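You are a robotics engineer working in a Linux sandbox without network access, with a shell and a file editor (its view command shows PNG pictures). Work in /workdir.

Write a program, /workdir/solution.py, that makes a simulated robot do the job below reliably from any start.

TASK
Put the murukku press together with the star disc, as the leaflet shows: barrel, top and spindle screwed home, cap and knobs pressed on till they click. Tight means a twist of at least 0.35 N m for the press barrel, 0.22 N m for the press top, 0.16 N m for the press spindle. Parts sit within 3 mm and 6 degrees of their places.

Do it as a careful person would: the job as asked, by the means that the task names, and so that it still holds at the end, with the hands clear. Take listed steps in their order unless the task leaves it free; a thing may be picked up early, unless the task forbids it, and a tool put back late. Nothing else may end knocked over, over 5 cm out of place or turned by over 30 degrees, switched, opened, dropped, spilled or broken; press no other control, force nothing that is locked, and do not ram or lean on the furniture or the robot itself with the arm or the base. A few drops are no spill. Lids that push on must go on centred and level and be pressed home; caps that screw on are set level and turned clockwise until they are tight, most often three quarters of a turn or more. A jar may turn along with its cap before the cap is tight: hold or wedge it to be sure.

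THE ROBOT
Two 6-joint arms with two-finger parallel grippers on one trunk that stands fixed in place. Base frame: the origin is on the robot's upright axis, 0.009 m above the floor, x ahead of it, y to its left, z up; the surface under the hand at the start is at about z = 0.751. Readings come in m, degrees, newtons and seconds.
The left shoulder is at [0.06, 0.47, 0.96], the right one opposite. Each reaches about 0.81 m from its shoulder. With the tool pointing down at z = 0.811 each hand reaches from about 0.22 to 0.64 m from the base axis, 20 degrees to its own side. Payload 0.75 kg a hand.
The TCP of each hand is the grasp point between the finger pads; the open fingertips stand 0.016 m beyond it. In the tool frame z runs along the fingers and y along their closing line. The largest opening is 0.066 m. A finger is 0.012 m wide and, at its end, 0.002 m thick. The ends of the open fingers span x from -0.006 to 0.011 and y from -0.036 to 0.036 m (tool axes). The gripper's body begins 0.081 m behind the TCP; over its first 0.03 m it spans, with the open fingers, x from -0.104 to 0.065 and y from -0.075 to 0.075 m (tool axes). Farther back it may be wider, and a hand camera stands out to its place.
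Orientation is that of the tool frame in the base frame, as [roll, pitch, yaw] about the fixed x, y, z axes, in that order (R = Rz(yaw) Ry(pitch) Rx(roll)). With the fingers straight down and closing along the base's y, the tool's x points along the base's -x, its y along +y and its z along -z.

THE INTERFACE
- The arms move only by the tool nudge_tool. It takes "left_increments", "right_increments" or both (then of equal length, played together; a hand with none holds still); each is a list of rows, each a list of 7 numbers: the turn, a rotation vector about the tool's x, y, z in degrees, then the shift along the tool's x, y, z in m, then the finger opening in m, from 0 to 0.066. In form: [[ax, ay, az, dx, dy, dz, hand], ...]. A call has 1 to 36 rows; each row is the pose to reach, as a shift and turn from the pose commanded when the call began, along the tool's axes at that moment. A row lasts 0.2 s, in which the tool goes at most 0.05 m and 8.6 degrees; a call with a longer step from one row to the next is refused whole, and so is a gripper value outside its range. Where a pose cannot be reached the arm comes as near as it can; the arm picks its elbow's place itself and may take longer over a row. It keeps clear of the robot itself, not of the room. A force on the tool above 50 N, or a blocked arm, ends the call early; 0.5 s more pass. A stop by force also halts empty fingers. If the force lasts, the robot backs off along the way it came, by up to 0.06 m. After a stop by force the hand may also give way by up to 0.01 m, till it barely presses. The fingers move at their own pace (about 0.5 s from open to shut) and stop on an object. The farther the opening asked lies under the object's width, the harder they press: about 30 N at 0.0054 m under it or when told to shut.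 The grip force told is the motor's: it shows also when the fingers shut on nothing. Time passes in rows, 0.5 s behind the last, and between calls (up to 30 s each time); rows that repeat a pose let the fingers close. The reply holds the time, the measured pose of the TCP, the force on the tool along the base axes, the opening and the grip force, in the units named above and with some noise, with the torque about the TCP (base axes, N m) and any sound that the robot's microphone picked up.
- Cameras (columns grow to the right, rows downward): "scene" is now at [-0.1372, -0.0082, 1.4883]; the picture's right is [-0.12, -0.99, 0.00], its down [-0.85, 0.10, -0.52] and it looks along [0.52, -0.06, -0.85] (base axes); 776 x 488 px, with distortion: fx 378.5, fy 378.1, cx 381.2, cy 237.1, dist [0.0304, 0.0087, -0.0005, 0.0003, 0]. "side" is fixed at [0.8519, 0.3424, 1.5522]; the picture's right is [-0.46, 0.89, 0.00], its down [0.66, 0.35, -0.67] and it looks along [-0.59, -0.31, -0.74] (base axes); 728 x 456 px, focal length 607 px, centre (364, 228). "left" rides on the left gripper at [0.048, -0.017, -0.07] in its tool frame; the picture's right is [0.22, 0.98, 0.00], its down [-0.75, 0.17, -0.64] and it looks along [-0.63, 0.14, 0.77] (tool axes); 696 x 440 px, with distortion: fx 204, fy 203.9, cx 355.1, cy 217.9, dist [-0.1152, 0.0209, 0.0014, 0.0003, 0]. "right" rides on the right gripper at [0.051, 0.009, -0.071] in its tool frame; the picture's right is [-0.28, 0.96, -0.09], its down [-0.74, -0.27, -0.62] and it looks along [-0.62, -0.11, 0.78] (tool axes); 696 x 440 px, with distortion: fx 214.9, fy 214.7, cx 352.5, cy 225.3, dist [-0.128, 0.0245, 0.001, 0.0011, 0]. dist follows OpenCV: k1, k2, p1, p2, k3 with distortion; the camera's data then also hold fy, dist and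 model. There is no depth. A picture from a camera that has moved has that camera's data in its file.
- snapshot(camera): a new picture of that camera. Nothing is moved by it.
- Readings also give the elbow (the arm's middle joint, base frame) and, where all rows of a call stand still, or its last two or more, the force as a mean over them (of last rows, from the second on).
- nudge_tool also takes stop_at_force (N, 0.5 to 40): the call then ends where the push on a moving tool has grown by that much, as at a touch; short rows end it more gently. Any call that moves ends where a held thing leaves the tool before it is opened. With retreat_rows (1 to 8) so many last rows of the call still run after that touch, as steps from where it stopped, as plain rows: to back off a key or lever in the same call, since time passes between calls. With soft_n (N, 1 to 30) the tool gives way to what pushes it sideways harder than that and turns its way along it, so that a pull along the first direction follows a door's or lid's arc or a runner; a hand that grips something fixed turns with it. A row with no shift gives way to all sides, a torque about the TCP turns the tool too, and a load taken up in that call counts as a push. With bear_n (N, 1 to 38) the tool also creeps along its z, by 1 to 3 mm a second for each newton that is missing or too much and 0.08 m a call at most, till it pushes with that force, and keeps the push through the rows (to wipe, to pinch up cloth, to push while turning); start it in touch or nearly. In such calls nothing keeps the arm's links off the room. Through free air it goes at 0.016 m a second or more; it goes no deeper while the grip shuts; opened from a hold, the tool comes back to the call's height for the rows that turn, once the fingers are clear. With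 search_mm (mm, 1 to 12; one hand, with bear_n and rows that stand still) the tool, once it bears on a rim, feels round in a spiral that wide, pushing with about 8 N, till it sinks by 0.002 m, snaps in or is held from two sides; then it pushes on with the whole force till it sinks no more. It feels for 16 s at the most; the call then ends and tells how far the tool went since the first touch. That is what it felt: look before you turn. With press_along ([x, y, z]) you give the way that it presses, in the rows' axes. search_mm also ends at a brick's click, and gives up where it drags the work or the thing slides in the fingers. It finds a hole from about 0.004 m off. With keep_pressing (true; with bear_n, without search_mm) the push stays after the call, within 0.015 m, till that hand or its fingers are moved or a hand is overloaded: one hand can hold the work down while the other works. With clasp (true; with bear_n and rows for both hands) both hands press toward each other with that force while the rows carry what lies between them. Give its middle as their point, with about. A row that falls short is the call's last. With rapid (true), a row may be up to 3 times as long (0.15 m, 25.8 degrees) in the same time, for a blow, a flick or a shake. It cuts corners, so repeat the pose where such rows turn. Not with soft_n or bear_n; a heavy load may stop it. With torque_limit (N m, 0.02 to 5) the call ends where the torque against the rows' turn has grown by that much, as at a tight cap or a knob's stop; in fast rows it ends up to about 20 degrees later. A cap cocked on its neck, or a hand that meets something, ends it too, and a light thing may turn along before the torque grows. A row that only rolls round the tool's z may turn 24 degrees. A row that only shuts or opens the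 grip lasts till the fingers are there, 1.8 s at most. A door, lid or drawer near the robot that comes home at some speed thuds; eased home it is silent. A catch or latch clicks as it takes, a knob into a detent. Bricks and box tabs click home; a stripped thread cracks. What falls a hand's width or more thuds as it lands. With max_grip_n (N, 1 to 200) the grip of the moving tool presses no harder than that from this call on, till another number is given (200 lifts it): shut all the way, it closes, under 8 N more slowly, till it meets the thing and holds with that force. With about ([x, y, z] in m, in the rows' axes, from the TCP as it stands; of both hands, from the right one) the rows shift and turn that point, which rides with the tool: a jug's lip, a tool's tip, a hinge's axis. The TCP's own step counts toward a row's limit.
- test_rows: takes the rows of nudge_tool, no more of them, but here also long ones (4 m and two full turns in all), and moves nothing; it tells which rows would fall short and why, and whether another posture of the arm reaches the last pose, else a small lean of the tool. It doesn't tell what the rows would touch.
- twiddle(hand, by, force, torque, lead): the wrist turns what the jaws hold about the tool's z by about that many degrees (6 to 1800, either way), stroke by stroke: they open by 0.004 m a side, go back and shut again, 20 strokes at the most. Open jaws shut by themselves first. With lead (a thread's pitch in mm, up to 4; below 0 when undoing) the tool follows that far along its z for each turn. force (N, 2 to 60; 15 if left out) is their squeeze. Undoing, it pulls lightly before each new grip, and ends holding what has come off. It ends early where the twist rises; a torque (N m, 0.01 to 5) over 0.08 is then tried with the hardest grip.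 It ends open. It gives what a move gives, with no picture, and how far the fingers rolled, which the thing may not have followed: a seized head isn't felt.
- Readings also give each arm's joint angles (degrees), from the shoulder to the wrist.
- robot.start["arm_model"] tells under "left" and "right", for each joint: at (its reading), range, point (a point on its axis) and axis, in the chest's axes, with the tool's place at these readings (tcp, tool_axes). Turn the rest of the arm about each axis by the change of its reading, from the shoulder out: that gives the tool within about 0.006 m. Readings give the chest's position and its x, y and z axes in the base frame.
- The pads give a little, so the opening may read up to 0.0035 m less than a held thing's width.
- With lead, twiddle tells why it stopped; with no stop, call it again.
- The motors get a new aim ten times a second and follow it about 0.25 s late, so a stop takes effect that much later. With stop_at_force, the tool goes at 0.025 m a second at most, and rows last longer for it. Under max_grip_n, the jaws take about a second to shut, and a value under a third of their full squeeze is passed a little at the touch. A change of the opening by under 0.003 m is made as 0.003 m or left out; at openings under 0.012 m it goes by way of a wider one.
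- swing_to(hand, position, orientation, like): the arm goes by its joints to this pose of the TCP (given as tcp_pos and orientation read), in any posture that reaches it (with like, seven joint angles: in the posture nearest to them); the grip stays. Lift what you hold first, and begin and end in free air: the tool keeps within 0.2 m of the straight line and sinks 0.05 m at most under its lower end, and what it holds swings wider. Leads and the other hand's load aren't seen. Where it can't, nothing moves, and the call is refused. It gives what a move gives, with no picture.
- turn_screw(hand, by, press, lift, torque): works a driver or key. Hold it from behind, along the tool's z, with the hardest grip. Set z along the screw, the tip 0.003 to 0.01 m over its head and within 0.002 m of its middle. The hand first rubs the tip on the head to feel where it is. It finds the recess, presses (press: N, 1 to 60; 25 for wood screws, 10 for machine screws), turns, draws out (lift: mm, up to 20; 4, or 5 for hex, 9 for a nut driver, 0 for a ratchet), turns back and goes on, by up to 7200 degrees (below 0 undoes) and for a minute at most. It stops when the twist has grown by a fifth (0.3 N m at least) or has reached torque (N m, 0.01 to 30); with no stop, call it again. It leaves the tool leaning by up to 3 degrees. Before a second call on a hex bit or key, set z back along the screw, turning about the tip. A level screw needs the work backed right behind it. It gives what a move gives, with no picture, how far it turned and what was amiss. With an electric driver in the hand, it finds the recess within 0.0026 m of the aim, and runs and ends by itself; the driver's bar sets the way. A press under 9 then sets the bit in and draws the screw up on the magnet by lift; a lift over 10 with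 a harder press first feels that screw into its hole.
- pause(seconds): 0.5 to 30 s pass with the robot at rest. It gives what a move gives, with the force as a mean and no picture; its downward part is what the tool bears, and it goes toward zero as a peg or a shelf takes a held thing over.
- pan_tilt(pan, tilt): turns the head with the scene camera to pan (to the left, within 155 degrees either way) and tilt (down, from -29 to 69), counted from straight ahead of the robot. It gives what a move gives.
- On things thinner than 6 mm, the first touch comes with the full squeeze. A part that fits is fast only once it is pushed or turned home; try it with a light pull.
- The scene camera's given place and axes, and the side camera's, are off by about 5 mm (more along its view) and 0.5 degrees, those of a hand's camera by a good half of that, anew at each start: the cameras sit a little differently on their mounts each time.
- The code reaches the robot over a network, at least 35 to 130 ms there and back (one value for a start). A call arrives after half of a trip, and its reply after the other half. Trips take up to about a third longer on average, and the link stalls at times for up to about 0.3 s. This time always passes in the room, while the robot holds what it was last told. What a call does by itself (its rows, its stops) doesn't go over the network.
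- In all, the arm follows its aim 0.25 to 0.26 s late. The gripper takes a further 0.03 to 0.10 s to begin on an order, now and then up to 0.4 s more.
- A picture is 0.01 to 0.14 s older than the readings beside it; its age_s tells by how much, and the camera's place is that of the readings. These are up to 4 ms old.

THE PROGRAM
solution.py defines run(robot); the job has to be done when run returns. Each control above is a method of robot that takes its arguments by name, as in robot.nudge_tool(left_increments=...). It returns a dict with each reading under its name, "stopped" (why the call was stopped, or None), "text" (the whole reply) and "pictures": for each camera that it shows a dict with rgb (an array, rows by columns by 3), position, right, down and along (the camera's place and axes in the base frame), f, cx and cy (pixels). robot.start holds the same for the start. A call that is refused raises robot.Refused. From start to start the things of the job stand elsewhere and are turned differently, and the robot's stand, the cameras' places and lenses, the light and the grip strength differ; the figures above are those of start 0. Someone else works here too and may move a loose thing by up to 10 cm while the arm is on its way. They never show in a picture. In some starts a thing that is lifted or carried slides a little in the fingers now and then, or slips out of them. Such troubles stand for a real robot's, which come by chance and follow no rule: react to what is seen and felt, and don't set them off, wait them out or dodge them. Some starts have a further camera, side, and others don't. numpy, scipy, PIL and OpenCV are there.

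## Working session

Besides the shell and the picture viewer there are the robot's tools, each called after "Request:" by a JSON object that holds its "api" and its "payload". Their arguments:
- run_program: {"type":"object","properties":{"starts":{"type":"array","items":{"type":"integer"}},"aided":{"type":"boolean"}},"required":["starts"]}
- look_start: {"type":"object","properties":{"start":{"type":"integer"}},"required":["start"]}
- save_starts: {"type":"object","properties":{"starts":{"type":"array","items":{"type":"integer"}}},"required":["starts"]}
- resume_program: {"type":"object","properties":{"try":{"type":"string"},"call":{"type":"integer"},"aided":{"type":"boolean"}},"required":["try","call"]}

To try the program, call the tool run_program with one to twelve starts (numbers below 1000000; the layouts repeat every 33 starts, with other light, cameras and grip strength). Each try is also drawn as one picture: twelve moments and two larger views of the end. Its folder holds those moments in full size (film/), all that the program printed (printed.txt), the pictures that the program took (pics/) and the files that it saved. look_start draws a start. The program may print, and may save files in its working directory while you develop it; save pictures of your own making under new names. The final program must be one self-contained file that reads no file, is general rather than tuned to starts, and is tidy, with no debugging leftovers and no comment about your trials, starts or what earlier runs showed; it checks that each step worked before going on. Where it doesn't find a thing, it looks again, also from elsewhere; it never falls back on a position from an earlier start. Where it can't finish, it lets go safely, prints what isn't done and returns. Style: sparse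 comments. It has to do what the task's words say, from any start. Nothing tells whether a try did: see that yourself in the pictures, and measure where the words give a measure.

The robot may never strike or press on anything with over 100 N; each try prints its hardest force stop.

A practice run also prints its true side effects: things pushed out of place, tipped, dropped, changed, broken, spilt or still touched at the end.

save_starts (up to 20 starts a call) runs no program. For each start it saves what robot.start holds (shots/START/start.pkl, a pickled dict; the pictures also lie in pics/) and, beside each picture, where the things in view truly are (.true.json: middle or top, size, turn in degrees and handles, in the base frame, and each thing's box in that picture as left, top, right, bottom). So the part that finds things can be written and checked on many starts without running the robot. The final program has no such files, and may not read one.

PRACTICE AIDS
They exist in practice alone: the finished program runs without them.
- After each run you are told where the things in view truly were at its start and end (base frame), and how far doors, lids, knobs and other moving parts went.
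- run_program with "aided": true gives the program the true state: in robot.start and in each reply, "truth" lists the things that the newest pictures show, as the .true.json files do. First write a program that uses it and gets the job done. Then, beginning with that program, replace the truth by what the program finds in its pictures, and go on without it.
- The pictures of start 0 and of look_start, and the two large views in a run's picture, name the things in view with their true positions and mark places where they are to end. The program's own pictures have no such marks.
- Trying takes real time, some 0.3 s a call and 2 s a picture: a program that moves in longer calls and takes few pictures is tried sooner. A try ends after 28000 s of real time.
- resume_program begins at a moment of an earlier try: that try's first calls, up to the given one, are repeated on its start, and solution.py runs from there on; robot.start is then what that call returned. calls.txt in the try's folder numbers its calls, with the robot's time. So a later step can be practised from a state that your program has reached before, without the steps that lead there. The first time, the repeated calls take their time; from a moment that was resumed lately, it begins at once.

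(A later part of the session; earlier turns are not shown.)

View /workdir/tmp/a.png

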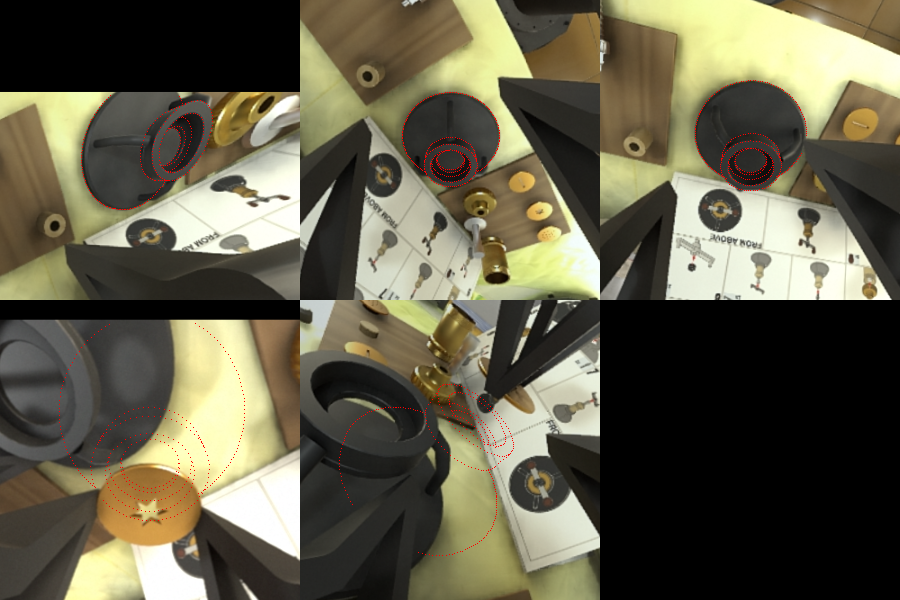

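```bash
cd /workdir && ls && wc -l src/*.py && cat mk.sh && cat dev/main.py dev/rec.py
```

```text
__pycache__
dev
exp_base.py
kin.py
lib.py
mk.sh
mont.py
off.py
ov
pics
plot.py
pushes
py
runs
sfm.py
shots
show
solution.py
src
start0
tmp
   196 src/10_geom.py
    24 src/15_hand.py
   143 src/20_view.py
   219 src/25_shapes.py
    26 src/26_parts.py
   169 src/30_calib.py
   198 src/40_arm.py
   147 src/45_bench.py
    55 src/50_survey.py
   255 src/55_find.py
   227 src/60_grasp.py
   150 src/65_postures.py
   461 src/70_fitting.py
    13 src/80_run.py
  2283 total
#!/bin/sh
cd /workdir && cat src/[0-9]*.py dev/rec.py "$@" > solution.py && python -m py_compile solution.py

_B = []
_N = {'stand': 'press stand', 'disc': 'star disc', 'piston': 'press piston', 'handle': 'cross handle', 'barrel': 'press barrel', 'top': 'press top', 'spindle': 'press spindle', 'cap': 'spindle cap', 'knob': 'wooden knob'}
def note(*a):
    b = _B[0]; T = b.bot.robot.truth; x = []
    if T and a[0].strip() in ('load', 'INSPECT', 'TIGHT', 'TROUBLE', 'stroke'):
        st = [t for t in T if t['name'] == 'press stand']; k = STEPS[min(len(b.press) - 1, 8)]; ps = [t for t in T if t['name'] == _N[k]]
        if st and ps:
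            p = max(ps, key=lambda t: t['centre'][2]); x = ['T', np.int32(np.round((np.array(p['centre']) - st[0]['centre']) / MM)), 'y%d t%d' % (p['yaw'], p['tilt']), 'S', np.int32(np.round(np.array(st[0]['centre'][:2]) / MM)), 'y%d' % st[0]['yaw']]
    say(*[np.round(v, 1) if isinstance(v, np.ndarray) else v for v in a], *x)
def _key(r): return 'mark_%d_%d_%d.pkl' % (r['clock'], r['left_tcp_pos'][2] * 1e3, r['right_tcp_pos'][2] * 1e3)
def mark(b, name):
    r = b.bot.call('pause', seconds=.5); tt = lambda l: [(t.kind, t.at, t.scale) for t in l]
    _pk.dump((r['clock'], r['left_tcp_pos'] + r['right_tcp_pos'], b.level, b.scale, b.card, b.front, tt(b.press), tt(b.loose), [(x.at, x.half * 2 / MM) for x in b.boards],
              [{k: getattr(a, k) for k in ('errors', 'askew', 'aim', 'bias', 'going', 'asked', 'white', 'parked')} | {'eye': vars(a.eye) | {'chain': None}} for a in b.bot.arms],
              {k: b.bot.robot.start[k] for k in ('arm_model', 'pictures', 'chest position')}), open('mark_%d.pkl' % b.bot.robot.n, 'wb'))
def restore(robot):
    import glob
    S = [_pk.load(open(f, 'rb')) for f in glob.glob('/workdir/runs/%s*/mark_*.pkl' % open('/workdir/tmp/from').read().strip())]; r = robot.start
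    S = min(S, key=lambda s: abs(s[0] - r['clock']) + 1e3 * norm(np.subtract(s[1], r['left_tcp_pos'] + r['right_tcp_pos']))); say('resumed', S[0], r['clock'])
    r.update(S[-1]); b = Bench(Bot(robot)); b.level, b.scale, b.card, b.front = S[2:6]; b.unseen = 0
    b.press, b.loose = [[Thing(*t) for t in l] for l in S[6:8]]; b.boards = [Slab(*x) for x in S[8]]
    for a, d in zip(b.bot.arms, S[9]): vars(a.eye).update(d.pop('eye')); vars(a).update(d)
    return b
_T0 = _time.time()
cv2.setNumThreads(1)
import fcntl as _fc
_relief, _loose, _lock = relief_of, find_loose, []
def relief_of(*a):
    try:
        _lock.clear(); _lock.append(open('/workdir/src/' + ('10_geom.py', '15_hand.py', '20_view.py')[_os.getpid() % 3])); _fc.flock(_lock[0], _fc.LOCK_EX)
    except OSError as e: say('nolock', e)
    return _relief(*a)
def find_loose(*a):
    r = _loose(*a); _lock.clear(); a[1].grain = None; say('FOUND', r, a[0].bot.robot.n); return r
def run(robot):
    robot = Rec(robot)
    try:
        if robot.start['clock'] > 1: bench = restore(robot); _B.append(bench)
        else: bench = Bench(Bot(robot)); _B.append(bench); survey(bench); mark(bench, 'survey')
        for kind in STEPS[len(bench.press) - 1:]:
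            say('====', kind); Fitting(bench, kind).carry_out(); mark(bench, kind)
        say('ALL DONE')
    except Exception:
        say(*[l for l in _tb.format_exc().split('\n') if '~' not in l and '^' not in l][-5:])

import pickle as _pk, os as _os, traceback as _tb, time as _time
np.set_printoptions(precision=2, suppress=True, linewidth=220)
class Rec:
    def __init__(s, robot):
        s._r = robot; s.Refused = robot.Refused; s.start = dict(robot.start); s.n = 0; s.f = open('log.pkl', 'wb'); s.truth = {}
        s._log('start', {}, s.start)
    def _log(s, name, kw, rep):
        r = dict(rep); r['pictures'] = {c: {k: v for k, v in p.items() if k != 'rgb'} for c, p in (rep.get('pictures') or {}).items()}
        if rep.get('truth'): s.truth = rep['truth']
        _pk.dump((s.n, name, kw, r), s.f); s.f.flush()
    def __getattr__(s, name):
        def f(**kw):
            assert s.n < 2600; s.n += 1; rep = getattr(s._r, name)(**kw); s._log(name, kw, rep); return rep
        return f
_out = open('out.txt', 'w')
def _fmt(x): return "%.3g" % x if isinstance(x, (float, np.floating)) else "(" + " ".join(map(_fmt, x)) + ")" if isinstance(x, (tuple, list)) else str(x)
def say(*a): print(*map(_fmt, a), file=_out, flush=True)
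```

```bash
cd /workdir && cat src/60_grasp.py src/65_postures.py
```

```text
# ---------------------------------------------------------------- picking up and setting down

PAD = np.array([3, 0, 16]) * MM
LEANS = np.arange(-170, 181, 10) * DEG
# Where a part is gripped: height and width there, how far the fingertips reach past that point (mm), a penalty, how
# far that point lies off the part's axis, and how far the closing line is rolled toward that axis.
Hold = namedtuple('Hold', 'height width bite penalty x roll', defaults=[0, 0, 0])
HOLDS = {'disc': [Hold(1.2, 47.5, 3.5), Hold(1.2, 47.5, -3, 6)],
         'barrel': [Hold(48, 50, 9), Hold(62, 50, 7, 1), Hold(28, 50, 7, 1)],
         'piston': [Hold(65, 20, 6), Hold(46, 14, 4, 3), Hold(4.5, 42.4, 3, 3)],
         'top': [Hold(27, 26, 4), Hold(8, 57.6, 5, 2)],
         'spindle': [Hold(55, 22, 4), Hold(36, 10.8, 3, 2)],
         'handle': [Hold(7.5, 21.8, 3), Hold(8.5, 21.8, 2, 1), Hold(4, 21.8, 3, 2)],
         'cap': [Hold(7, 17.6, 3), Hold(7, 17.6, 1.5, 1), Hold(3.5, 17.6, 2, 2)],
         'knob': [Hold(20.5, 22.8, 5), Hold(20.5, 22.8, 2.5, 1)]}
# These only serve to take a part to a better place.
MAKESHIFT_HOLDS = {'spindle': [Hold(24, 10.8, 3, 2), Hold(13, 10.8, 3, 3), Hold(68, 10.5, 3, 3)],
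                   'handle': [hold for end in (1, -1) for hold in (
                       Hold(18, 6.8, 3, 3, end * PIN), Hold(4.3, 13.6, 2, 3, end * 22),
                       Hold(4.3, 9.5, 4, 4, end * 28, end * 70 * DEG))],
                   'cap': [Hold(5.9, 11.8, 2, 3, roll=90 * DEG)],
                   'knob': [Hold(15.4, 30.8, 3, 2, roll=90 * DEG), Hold(4, 17.3, 3, 3)]}
BEST_LEAN = {'disc': 5 * DEG, 'piston': 10 * DEG, 'top': 25 * DEG, 'handle': 20 * DEG, 'cap': 25 * DEG}
Grasp = namedtuple('Grasp', 'cost thing arm hold tool opening', defaults=[np.inf] + 5 * [None])


def grasps(thing, hold, leans, spins):
    """Tool poses (leans, spins) at a part. The lean is between the fingers and the part's axis."""
    r = about(2, spins) @ about(0, hold.roll) @ about(1, -np.asarray(leans, float))[:, None] @ DOWN
    return thing.at @ pose((hold.x * X + hold.height * Z) * MM * thing.scale - r @ (PAD - hold.bite * MM * Z), r)


def opening_for(thing, hold, spare):
    return min((hold.width * thing.scale + spare) * MM, WIDE)


def grasp_costs(bench, arm, tools, opening, rises, **options):
    roll = tools[..., 2, 1]
    sane = (axis_of(tools)[..., 2] < 0.2) & (abs(roll) < 0.55)
    costs = np.full(sane.shape, np.inf)
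    costs[sane] = bench.cost(arm, tools[sane], opening, rises, **options) + 8 * roll[sane] ** 2
    return costs


def plan_grasp(bench, thing, onward, skip=(), more_holds=()):
    """The best grasp; onward(arm, hold) tells for each lean what it costs to go on with it."""
    best = Grasp()
    for hold in (*HOLDS[thing.kind], *more_holds):
        across_bar = thing.kind == 'handle' and abs(hold.x) < PIN
        tools = grasps(thing, hold, LEANS, np.arange(0, 360, 180 if across_bar else 15) * DEG)
        tried = sum(5 * np.exp(-(((tools - g.tool) * [1.6, 1.6, 1.6, 60]) ** 2).sum((2, 3))) for g in bench.snags)
        for arm in bench.bot.arms:
            for spare, penalty in ((14, 0), (9, 0.5), (5, 1.5)):
                rest = onward(arm, hold) + hold.penalty + penalty
                some = rest < best.cost
                if some.any():
                    opening = opening_for(thing, hold, spare)
                    costs = grasp_costs(bench, arm, tools[some], opening, (0, 0.012, 0.028, 0.045), thing=thing, skip=skip)
                    costs += (rest[:, None] + tried)[some]
                    if costs.min() < best.cost:
                        best = Grasp(costs.min(), thing, arm, hold, tools[some].reshape(-1, 4, 4)[costs.argmin()], opening)
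    return best


def likeliest(guesses, views, shift, tilt, others):
    """The guess that the views bear out best once it is fitted, and how well; the first, unturned, wins a near tie."""
    scores, fits = zip(*(scan([guess], views, shift, tilt * (k > 0), others) for k, guess in enumerate(guesses[:1] + guesses)))
    best = np.argmax(scores * np.interp(np.arange(len(fits)), [0, 1, 2], [1.09, 1.04, 1]))
    note('   likeliest', best, scores[0], scores[best], scores[-1], (fits[best][0].middle - guesses[0].middle) / MM)
    return fits[best][0], scores[best]


def crossing(thing, views, others):
    """A held thing too small to show its distance and tilt: where the second view sees it on the first's line of sight."""
    sight, steps = unit(thing.middle - pos(views[0].pose)), grid(*[np.arange(-5, 5.1, 0.25)] * 2)
    for view, way in zip(views, (np.cross(sight, Y), sight)):
        shifts = steps @ [way, 0.6 * Y] * MM
        scores = thing.agreement([view], others, [pose(shifts)], 1.2) - 0.012 * norm(steps) ** 2
        fit = thing.moved(shifted(thing.at, shifts[scores.argmax()])).fitted(views[:1], 0.7 * MM, others=others, growth=0.04)
        thing = thing.moved(shifted(thing.at, fit.middle - thing.middle))
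    return thing, thing.agreement(views, others)


def back_off(bench, grasp, snagged):
    """Leaves the part where it is. A grasp that has snagged is shunned from then on."""
    grasp.arm.grip(grasp.opening)
    grasp.arm.move(shifted(grasp.tool, 0.045 * Z))
    bench.snags += [grasp] * int(snagged)
    return False


def pick_up(bench, grasp):
    """Tells if the part was lifted; if it lay otherwise than was thought, another grasp is needed."""
    cost, thing, arm, hold, tool, opening = grasp
    bench.park(arm.other)
    arm.grip(opening + 0.01)
    above = arm.solve(shifted(tool, 0.045 * Z), arm.solve(tool)[4])
    if bench.route(arm, above)[0] > 0.008 + 0.002 * len(bench.snags):
        bench.snags.append(grasp)
        return False
    bench.go(arm, above)
    others, views, seen = [t for t in bench.solids if t is not thing], [], thing
    tilt = 0 if thing.kind != 'handle' and np.sin(thing.tilt) < 0.02 else np.array([1.5, 1.5, 5]) * DEG
    for rise in (0.022, 0.005):
        views.append(arm.look())
        guesses = [seen] + [seen.flipped()] * (thing.kind in ('barrel', 'spindle', 'knob'))
        seen, score = likeliest(guesses, views, np.array([4, 4, 0.3]) * MM, tilt, others)
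        target, gone = seen.at @ inverse(thing.at) @ tool, score < (0.16 if bench.snags else 0.27)
        bench.loose = [t for t in bench.loose if t in others] + [seen] * (not gone)
        if (gone or norm(seen.middle - thing.middle) > 4 * MM or axis_of(seen.at) @ axis_of(thing.at) < 0.98
                or bench.cost(arm, target[None], opening, (0, 0.012), seen)[0] > 1.5 * cost + 1.5):
            return back_off(bench, grasp, gone)
        arm.asked = opening
        arm.move(shifted(target, rise * Z))
    if hold.bite < 0:
        # A flat part is taken with the fingertips on the ground.
        target = shifted(target, (hold.bite - 2.5) * MM * Z)
    for _ in range(5):
        if arm.creep(target, pos(target), 0.7 * MM, 0.7 * MM) or arm.force[2] > 14:
            break
    note('   at', step_between(target, arm.at)[:3] / MM, arm.force[2])
    if norm(pos(arm.at) - pos(target)) > 4.5 * MM:
        return back_off(bench, grasp, True)
    held = seen.moved(inverse(arm.at) @ seen.at)
    gripped = held.point(hold.height, hold.x)
    axis = axis_of(held.at)
    squared = turn(np.cross(axis, np.cos(hold.roll) * unit(axis * (X + Z)) + abs(np.sin(hold.roll)) * unit(axis * Y)))
    held = held.moved(shifted(turned(held.at, squared, gripped), -gripped * Y))
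    if hold.bite < 0:
        arm.send([arm.relaxed() + arm.bending(arm.q, np.r_[-5 * Z, 0, 0, 0])] * 2)
        arm.grip(0, 12)
    misfit = arm.grip(0) - opening_for(thing, hold, -1)
    note('   grip', misfit / MM)
    if abs(misfit) > 3 * MM:
        return back_off(bench, grasp, True)
    bench.loose.remove(seen)
    arm.load, arm.hold = held, hold
    arm.move(shifted(target, 0.045 * Z), 0.007)
    if not arm.holding:
        raise Trouble('it slipped out of the fingers')
    return True


def place_for(bench, arm, at, rises, arc=0):
    """The tool pose that puts the load at this pose, turned about its own axis as suits the arm best."""
    tools = at @ pose(r=about(2, np.arange(0, 360, 7.5) * DEG)) @ inverse(arm.load.at)
    costs = with_arc(grasp_costs(bench, arm, tools, opening_for(arm.load, arm.hold, 8), rises), arc // 7.5)
    if not np.isfinite(costs.min()):
        raise Trouble('it is held so that it cannot be put in place')
    return tools[costs.argmin()]


def with_arc(costs, steps):
    """Costs over a full turn of spins, raised where the hand can't go on clockwise for so many steps."""
    return costs + sum(np.minimum(np.roll(costs, k + 1, -1), 4) for k in range(int(steps))) / max(steps, 1)


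def free_spots(bench, thing, margin=8 * MM):
    """Level places where the thing has room, the best first."""
    spots = apply(bench.front, grid(np.arange(0.045, 0.27, 0.015), np.arange(-0.42, 0.42, 0.015), [0]))
    rim = spots[:, None] + (thing.extent + 4 * MM) * about(2, np.arange(12) * 30 * DEG)[..., 0]
    spots[:, 2] = bench.ground(spots)
    spots = spots[np.ptp(bench.ground(rim), axis=1) == 0]
    room = np.min([norm((spots - t.middle)[:, :2]) - norm((t.skin() - t.middle)[:, :2]).max()
                   for t in bench.solids if t is not thing]
                  + [(spots - pos(bench.card)) @ axis_of(bench.card), 0.02 - bench.astray(spots),
                     (spots - pos(bench.front)) @ rot(bench.front)[:, 0]], 0) - thing.extent
    merit = np.minimum(room, 0.035) - 0.06 * norm(spots - pos(bench.press[0].at))
    chosen = []
    for k in np.argsort(-merit):
        if room[k] > margin and all(norm(spots[k] - spot) > 0.07 for spot in chosen):
            chosen.append(spots[k])
    return chosen


def ways_to_rest(thing, spot):
    tilts = [84] if thing.kind == 'spindle' else LOOKS[thing.kind][1][:2]
    return [t.moved(shifted(t.at, spot)) for t in resting(thing.kind, thing.scale, tilts, 45 * DEG)]


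def set_down(bench, arm, rest):
    tool = place_for(bench, arm, shifted(rest.at, MM * Z), (0, 0.02, 0.04))
    bench.park(arm.other)
    bench.go(arm, arm.solve(shifted(tool, 0.04 * Z), arm.solve(tool)[4]), arm.load)
    arm.move(shifted(tool, 0.006 * Z))
    arm.move(shifted(tool, -0.002 * Z), 0.002)
    if arm.holding:
        bench.loose.append(arm.load.moved(shifted(tool, -MM * Z) @ arm.load.at))
    arm.grip(arm.opening + 0.009)
    arm.load = None
    arm.move(shifted(tool, 0.04 * Z), 0.006)


def put_aside(bench, arm):
    """Sets the load down wherever that can be done, if need be close to other things or from a little way up."""
    for lift, margin in product(np.array([0, 4, 9, 25]) * MM, (8 * MM, -arm.load.extent / 2)):
        for spot in free_spots(bench, arm.load, margin):
            for rest in ways_to_rest(arm.load, spot + lift * Z):
                if bench.distance(rest.skin() + 6 * MM * Z).min() > 4 * MM:
                    try:
                        place_for(bench, arm, shifted(rest.at, MM * Z), (0, 0.02, 0.04))
                    except Trouble:
                        continue
                    return set_down(bench, arm, rest)
    raise Trouble('there is no room to set it down')


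def plan_shift(bench, thing, onward):
    """A grasp and a place to rest the thing, from where it can be taken as it has to be, or else shifted once more."""
    best, spins = (np.inf, None, None), np.arange(0, 360, 15) * DEG
    for spot in free_spots(bench, thing)[:10]:
        for rest in ways_to_rest(thing, spot):
            @cache
            def lowering(arm, hold, rest=rest):
                return grasp_costs(bench, arm, grasps(rest, hold, LEANS, spins), opening_for(thing, hold, 9),
                                   (0, 0.02, 0.045), skip=[thing]).min(1)

            first = plan_grasp(bench, thing, lowering, more_holds=MAKESHIFT_HOLDS.get(thing.kind, ()))
            if first.cost < best[0]:
                total = first.cost + min(plan_grasp(bench, rest, onward, [thing]).cost, 60 + 10 * axis_of(rest.at)[0])
                if total < best[0]:
                    best = total, first, rest
        if best[0] < 12:
            break
    return best


# ---------------------------------------------------------------- postures at the press

STRIDE = 7.5


def watch(bench, arm, point, dip=22 * DEG):
    """Takes the hand's camera to a clear view of the point, across the other camera's. Tells if there is one."""
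    heading, slope, roll, aside, far = grid(np.arange(0, 360, 15) * DEG, dip + np.array([-12, 0, 12, 26]) * DEG,
                                            np.arange(-180, 180, 30) * DEG, np.array([15, 35, 55]) * DEG,
                                            [0.13, 0.155, 0.185, 0.23]).T
    sight = about(2, heading) @ about(1, slope)
    r = sight @ about(0, roll) @ about(1, 90 * DEG + aside)
    eyes = point - far[:, None] * sight[..., 0]
    tools = pose(eyes - r @ pos(arm.eye.pose), r)
    q = arm.solve(tools)
    other_sight = point - pos(arm.other.at @ arm.other.eye.pose)
    alike = np.cos(heading - heading_of(other_sight)) ** 2
    if arm.other.load and arm.other.load.kind == 'cap':
        # From the side, a finger would hide it.
        alike = (sight[..., 0] @ unit(other_sight)) ** 2 + 3 * (sight[..., 0] @ rot(arm.other.at)[:, 1]) ** 2
    marks = np.array([point] + [apply(t.at, t.height * Z) for t in bench.placed[-1:]])[:, None] + grid(*[[-0.022, 0, 0.022]] * 3)
    shown = arm.eye.shows(apply(inverse(tools), marks.reshape(-1, 3))).mean(1)
    cost = 25 * far + 2 * abs(slope - dip) + 3 * alike - 5 * shown + 0.15 * norm(q - arm.q)
    usable = np.flatnonzero(arm.slack(q) > 2 * DEG)
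    balls, radii = arm.other.balls(arm.other.q[None], WIDE)
    arm.grip(WIDE)
    for some in np.array_split(usable[np.argsort(cost[usable])], len(usable) // 150 + 1):
        for k in some[bench.gaps(arm, q[some], WIDE).min(1) > 0.014]:
            line = np.linspace(point, eyes[k], 20)[4:]
            in_sight = (norm(line[:, None] - balls[0]) > radii).all() and bench.distance(line, bench.press).min() > 0
            if in_sight and bench.route(arm, q[k])[0] < 2 * MM:
                bench.go(arm, q[k])
                note('   watch', arm.name, far[k], slope[k] / DEG, roll[k] / DEG, aside[k] / DEG, alike[k], shown[k])
                return True
    return False


def sight_press(bench, views, others):
    """Finds the press anew. Returns the views, each moved so that it agrees with the press's upper parts."""
    group = [thing for thing in bench.press if thing.kind not in ('disc', 'piston', 'cap', 'knob')][-3:]
    turning = 3 * DEG * Z * (group[-1].kind == 'handle')
    fits = [fit_together(group, views, np.array([3, 3, 0]) * MM, turning, (2, 2, 1), others)]
    scores = [group_agreement(fits[0], views, others)]
    for spread, enough in ((3, 0.42), (7, 0.3), (14, 0.25)):
        if max(scores) < enough:
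            fits.append(scan(group, views, spread * MM * (X + Y), turning * spread / 2, others)[1])
            scores.append(group_agreement(fits[-1], views, others) - 1.5 * norm(fits[-1][-1].middle - group[-1].middle))
    found, bench.lost = fits[np.argmax(scores)], max(scores) < 0.13
    if bench.lost:
        raise Trouble('the press is not where it was')
    bench.press = [t.moved(found[-1].at @ inverse(group[-1].at) @ t.at) for t in bench.press]
    shifts = [fit_together(found[-2:], [v], MM, 0, (1.5, 1, 1), others)[-1].middle - found[-1].middle for v in views]
    note('   press', scores[0], max(scores), len(scores), (found[-1].middle - group[-1].middle)[:2] / MM, norm(np.array(shifts)) / MM)
    return [view.relative(pose(shift)) for view, shift in zip(views, shifts)]


def plan_strokes(bench, part, ledge, opening):
    """The arm that can turn the part best with its fingertips just over a ledge, and the tool poses of its clockwise
    stroke, from the part's foot."""
    best = (-np.inf,)
    for arm in bench.bot.arms:
        for lean in np.arange(0, 61, 6) * DEG:
            tools = grasps(part.moved(pose(pos(part.at))), Hold(ledge, 0, 3), [lean], -np.arange(0, 360, STRIDE) * DEG)[0]
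            tools = shifted(tools, (part.point(ledge + 3.5)[2] - apply(tools[0], FINGER[0])[:, 2].min()) * Z)
            q, costs = arm.solve(tools, 1), bench.cost(arm, tools, opening, (0, 0.012), wrist=1)
            good = np.isfinite(costs) & (arm.slack(q) > 3 * DEG) & (abs(q - np.roll(q, 1, 0)).max(1) < 24 * DEG)
            runs, count = ndimage.label(np.tile(good, 2))
            if count:
                run = np.flatnonzero(runs == np.bincount(runs)[1:].argmax() + 1) % len(good)
                merit = 3 * min(len(run) * STRIDE, 60) + len(run) * STRIDE - 1.5 * lean / DEG
                if merit > best[0] and len(run) > 4:
                    best = merit, arm, shifted(tools[run], -pos(part.at)), lean
    if len(best) == 1:
        raise Trouble('no hand can turn it')
    note('  strokes', best[1].name, len(best[2]) * 7.5, best[3] / DEG)
    return best[1:3]


def plan_entry(bench, arm, tools, opening, far):
    """The one of these tool poses at which the fingers get round the part most easily, and the step out from there."""
    slants = np.array([0, -25, 25, -50, 50])[:, None] * DEG
    steps = far * (np.cos(slants[..., None]) * Z + np.sin(slants[..., None]) * np.cross(rot(tools)[..., 1], Z))
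    costs = [sum(bench.cost(arm, shifted(tools, share * step), opening, [0], wrist=1) for share in (0.3, 0.6, 1)) for step in steps]
    slant, k = divmod(np.argmin(costs + abs(slants) + 0.01 * np.arange(len(tools))), len(tools))
    note('  entry', k, slants[slant] / DEG, costs[slant][k])
    return k, steps[slant, k]


def plan_touch(bench, paths):
    """An arm and the tool poses, all turned alike, that lead its shut fingertips along one of these paths."""
    lean, yaw = grid(np.arange(0, 51, 10), np.arange(-90, 91, 30)).T * DEG
    best = (np.inf,)
    for arm in bench.bot.arms:
        for path in paths:
            r = about(2, heading_of(path[0] - arm.shoulder)) @ about(1, -lean) @ about(2, yaw) @ DOWN
            tools = pose(path[:, None] - r @ PAD, r)
            costs = 4 * lean + abs(yaw) + np.max([bench.cost(arm, t, 0, (0.004, 0.025)) for t in tools[::9]], 0)
            if costs.min() < best[0]:
                best = costs.min(), arm, tools[:, costs.argmin()]
    if len(best) == 1:
        raise Trouble('no fingertip can reach it')
    return best[1:]


def plan_pinch(bench, point):
    """An arm and a level tool pose with one fingertip over this point and the other under it."""
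    heading, roll = grid(np.arange(0, 360, 10), [-90, 90]).T * DEG
    r = about(2, heading) @ about(1, 90 * DEG) @ about(2, roll)
    tools = pose(point - r @ (PAD - 1.5 * MM * Z), r)
    costs = np.array([sum(bench.cost(arm, tools @ pose(-back * Z), WIDE, [0], wrist=arm.solve(tools)[:, 4])
                          for back in (0, 0.015, 0.035)) for arm in bench.bot.arms])
    if not np.isfinite(costs.min()):
        raise Trouble('no hand can squeeze it on')
    side, k = np.unravel_index(costs.argmin(), costs.shape)
    return bench.bot.arms[side], tools[k]


def come_to(bench, arm, tool, opening, step=0.02 * Z, wrist=None):
    """Takes the hand to a step short of the tool pose, with the other hand out of the way."""
    bench.park(arm.other)
    arm.grip(opening)
    bench.go(arm, arm.solve(shifted(tool, step), arm.solve(tool, wrist)[4]))


def draw_back(arm, opening, step=0.024 * Z):
    arm.grip(opening)
    arm.load = None
    path = arm.line_to(shifted(arm.at, step), 0.006)
    arm.follow(path, 1)
    arm.swing(path[-1])


def free_hands(bench):
    """Lifts the hands off whatever they touch, sets a load down and parks them."""
    for arm in sorted(bench.bot.arms, key=lambda arm: arm.asked == 0):
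        if arm.load and arm.holding:
            path = arm.line_to(shifted(arm.at, (0.015 + arm.load.height) * Z), 0.006)
            near = bench.gaps(arm, path, arm.opening, arm.load).min(1) < 0.018
            arm.follow(path[:np.cumprod(near & (path[:, 2] > arm.crook + 16 * DEG)).sum() + 1])
            arm.anchor()
            bench.park(arm.other)
            put_aside(bench, arm)
        else:
            near = bench.gaps(arm, arm.q[None], arm.opening, arm.load).min() < 0.012
            way = Z if abs(arm.at[2, 1]) < 0.9 else -axis_of(arm.at)
            draw_back(arm, arm.opening + 0.01 * arm.holding, 0.04 * near * way)
    for arm in sorted(bench.bot.arms, key=lambda arm: -bench.distance(pos(arm.at)[None])[0]):
        bench.park(arm)
```

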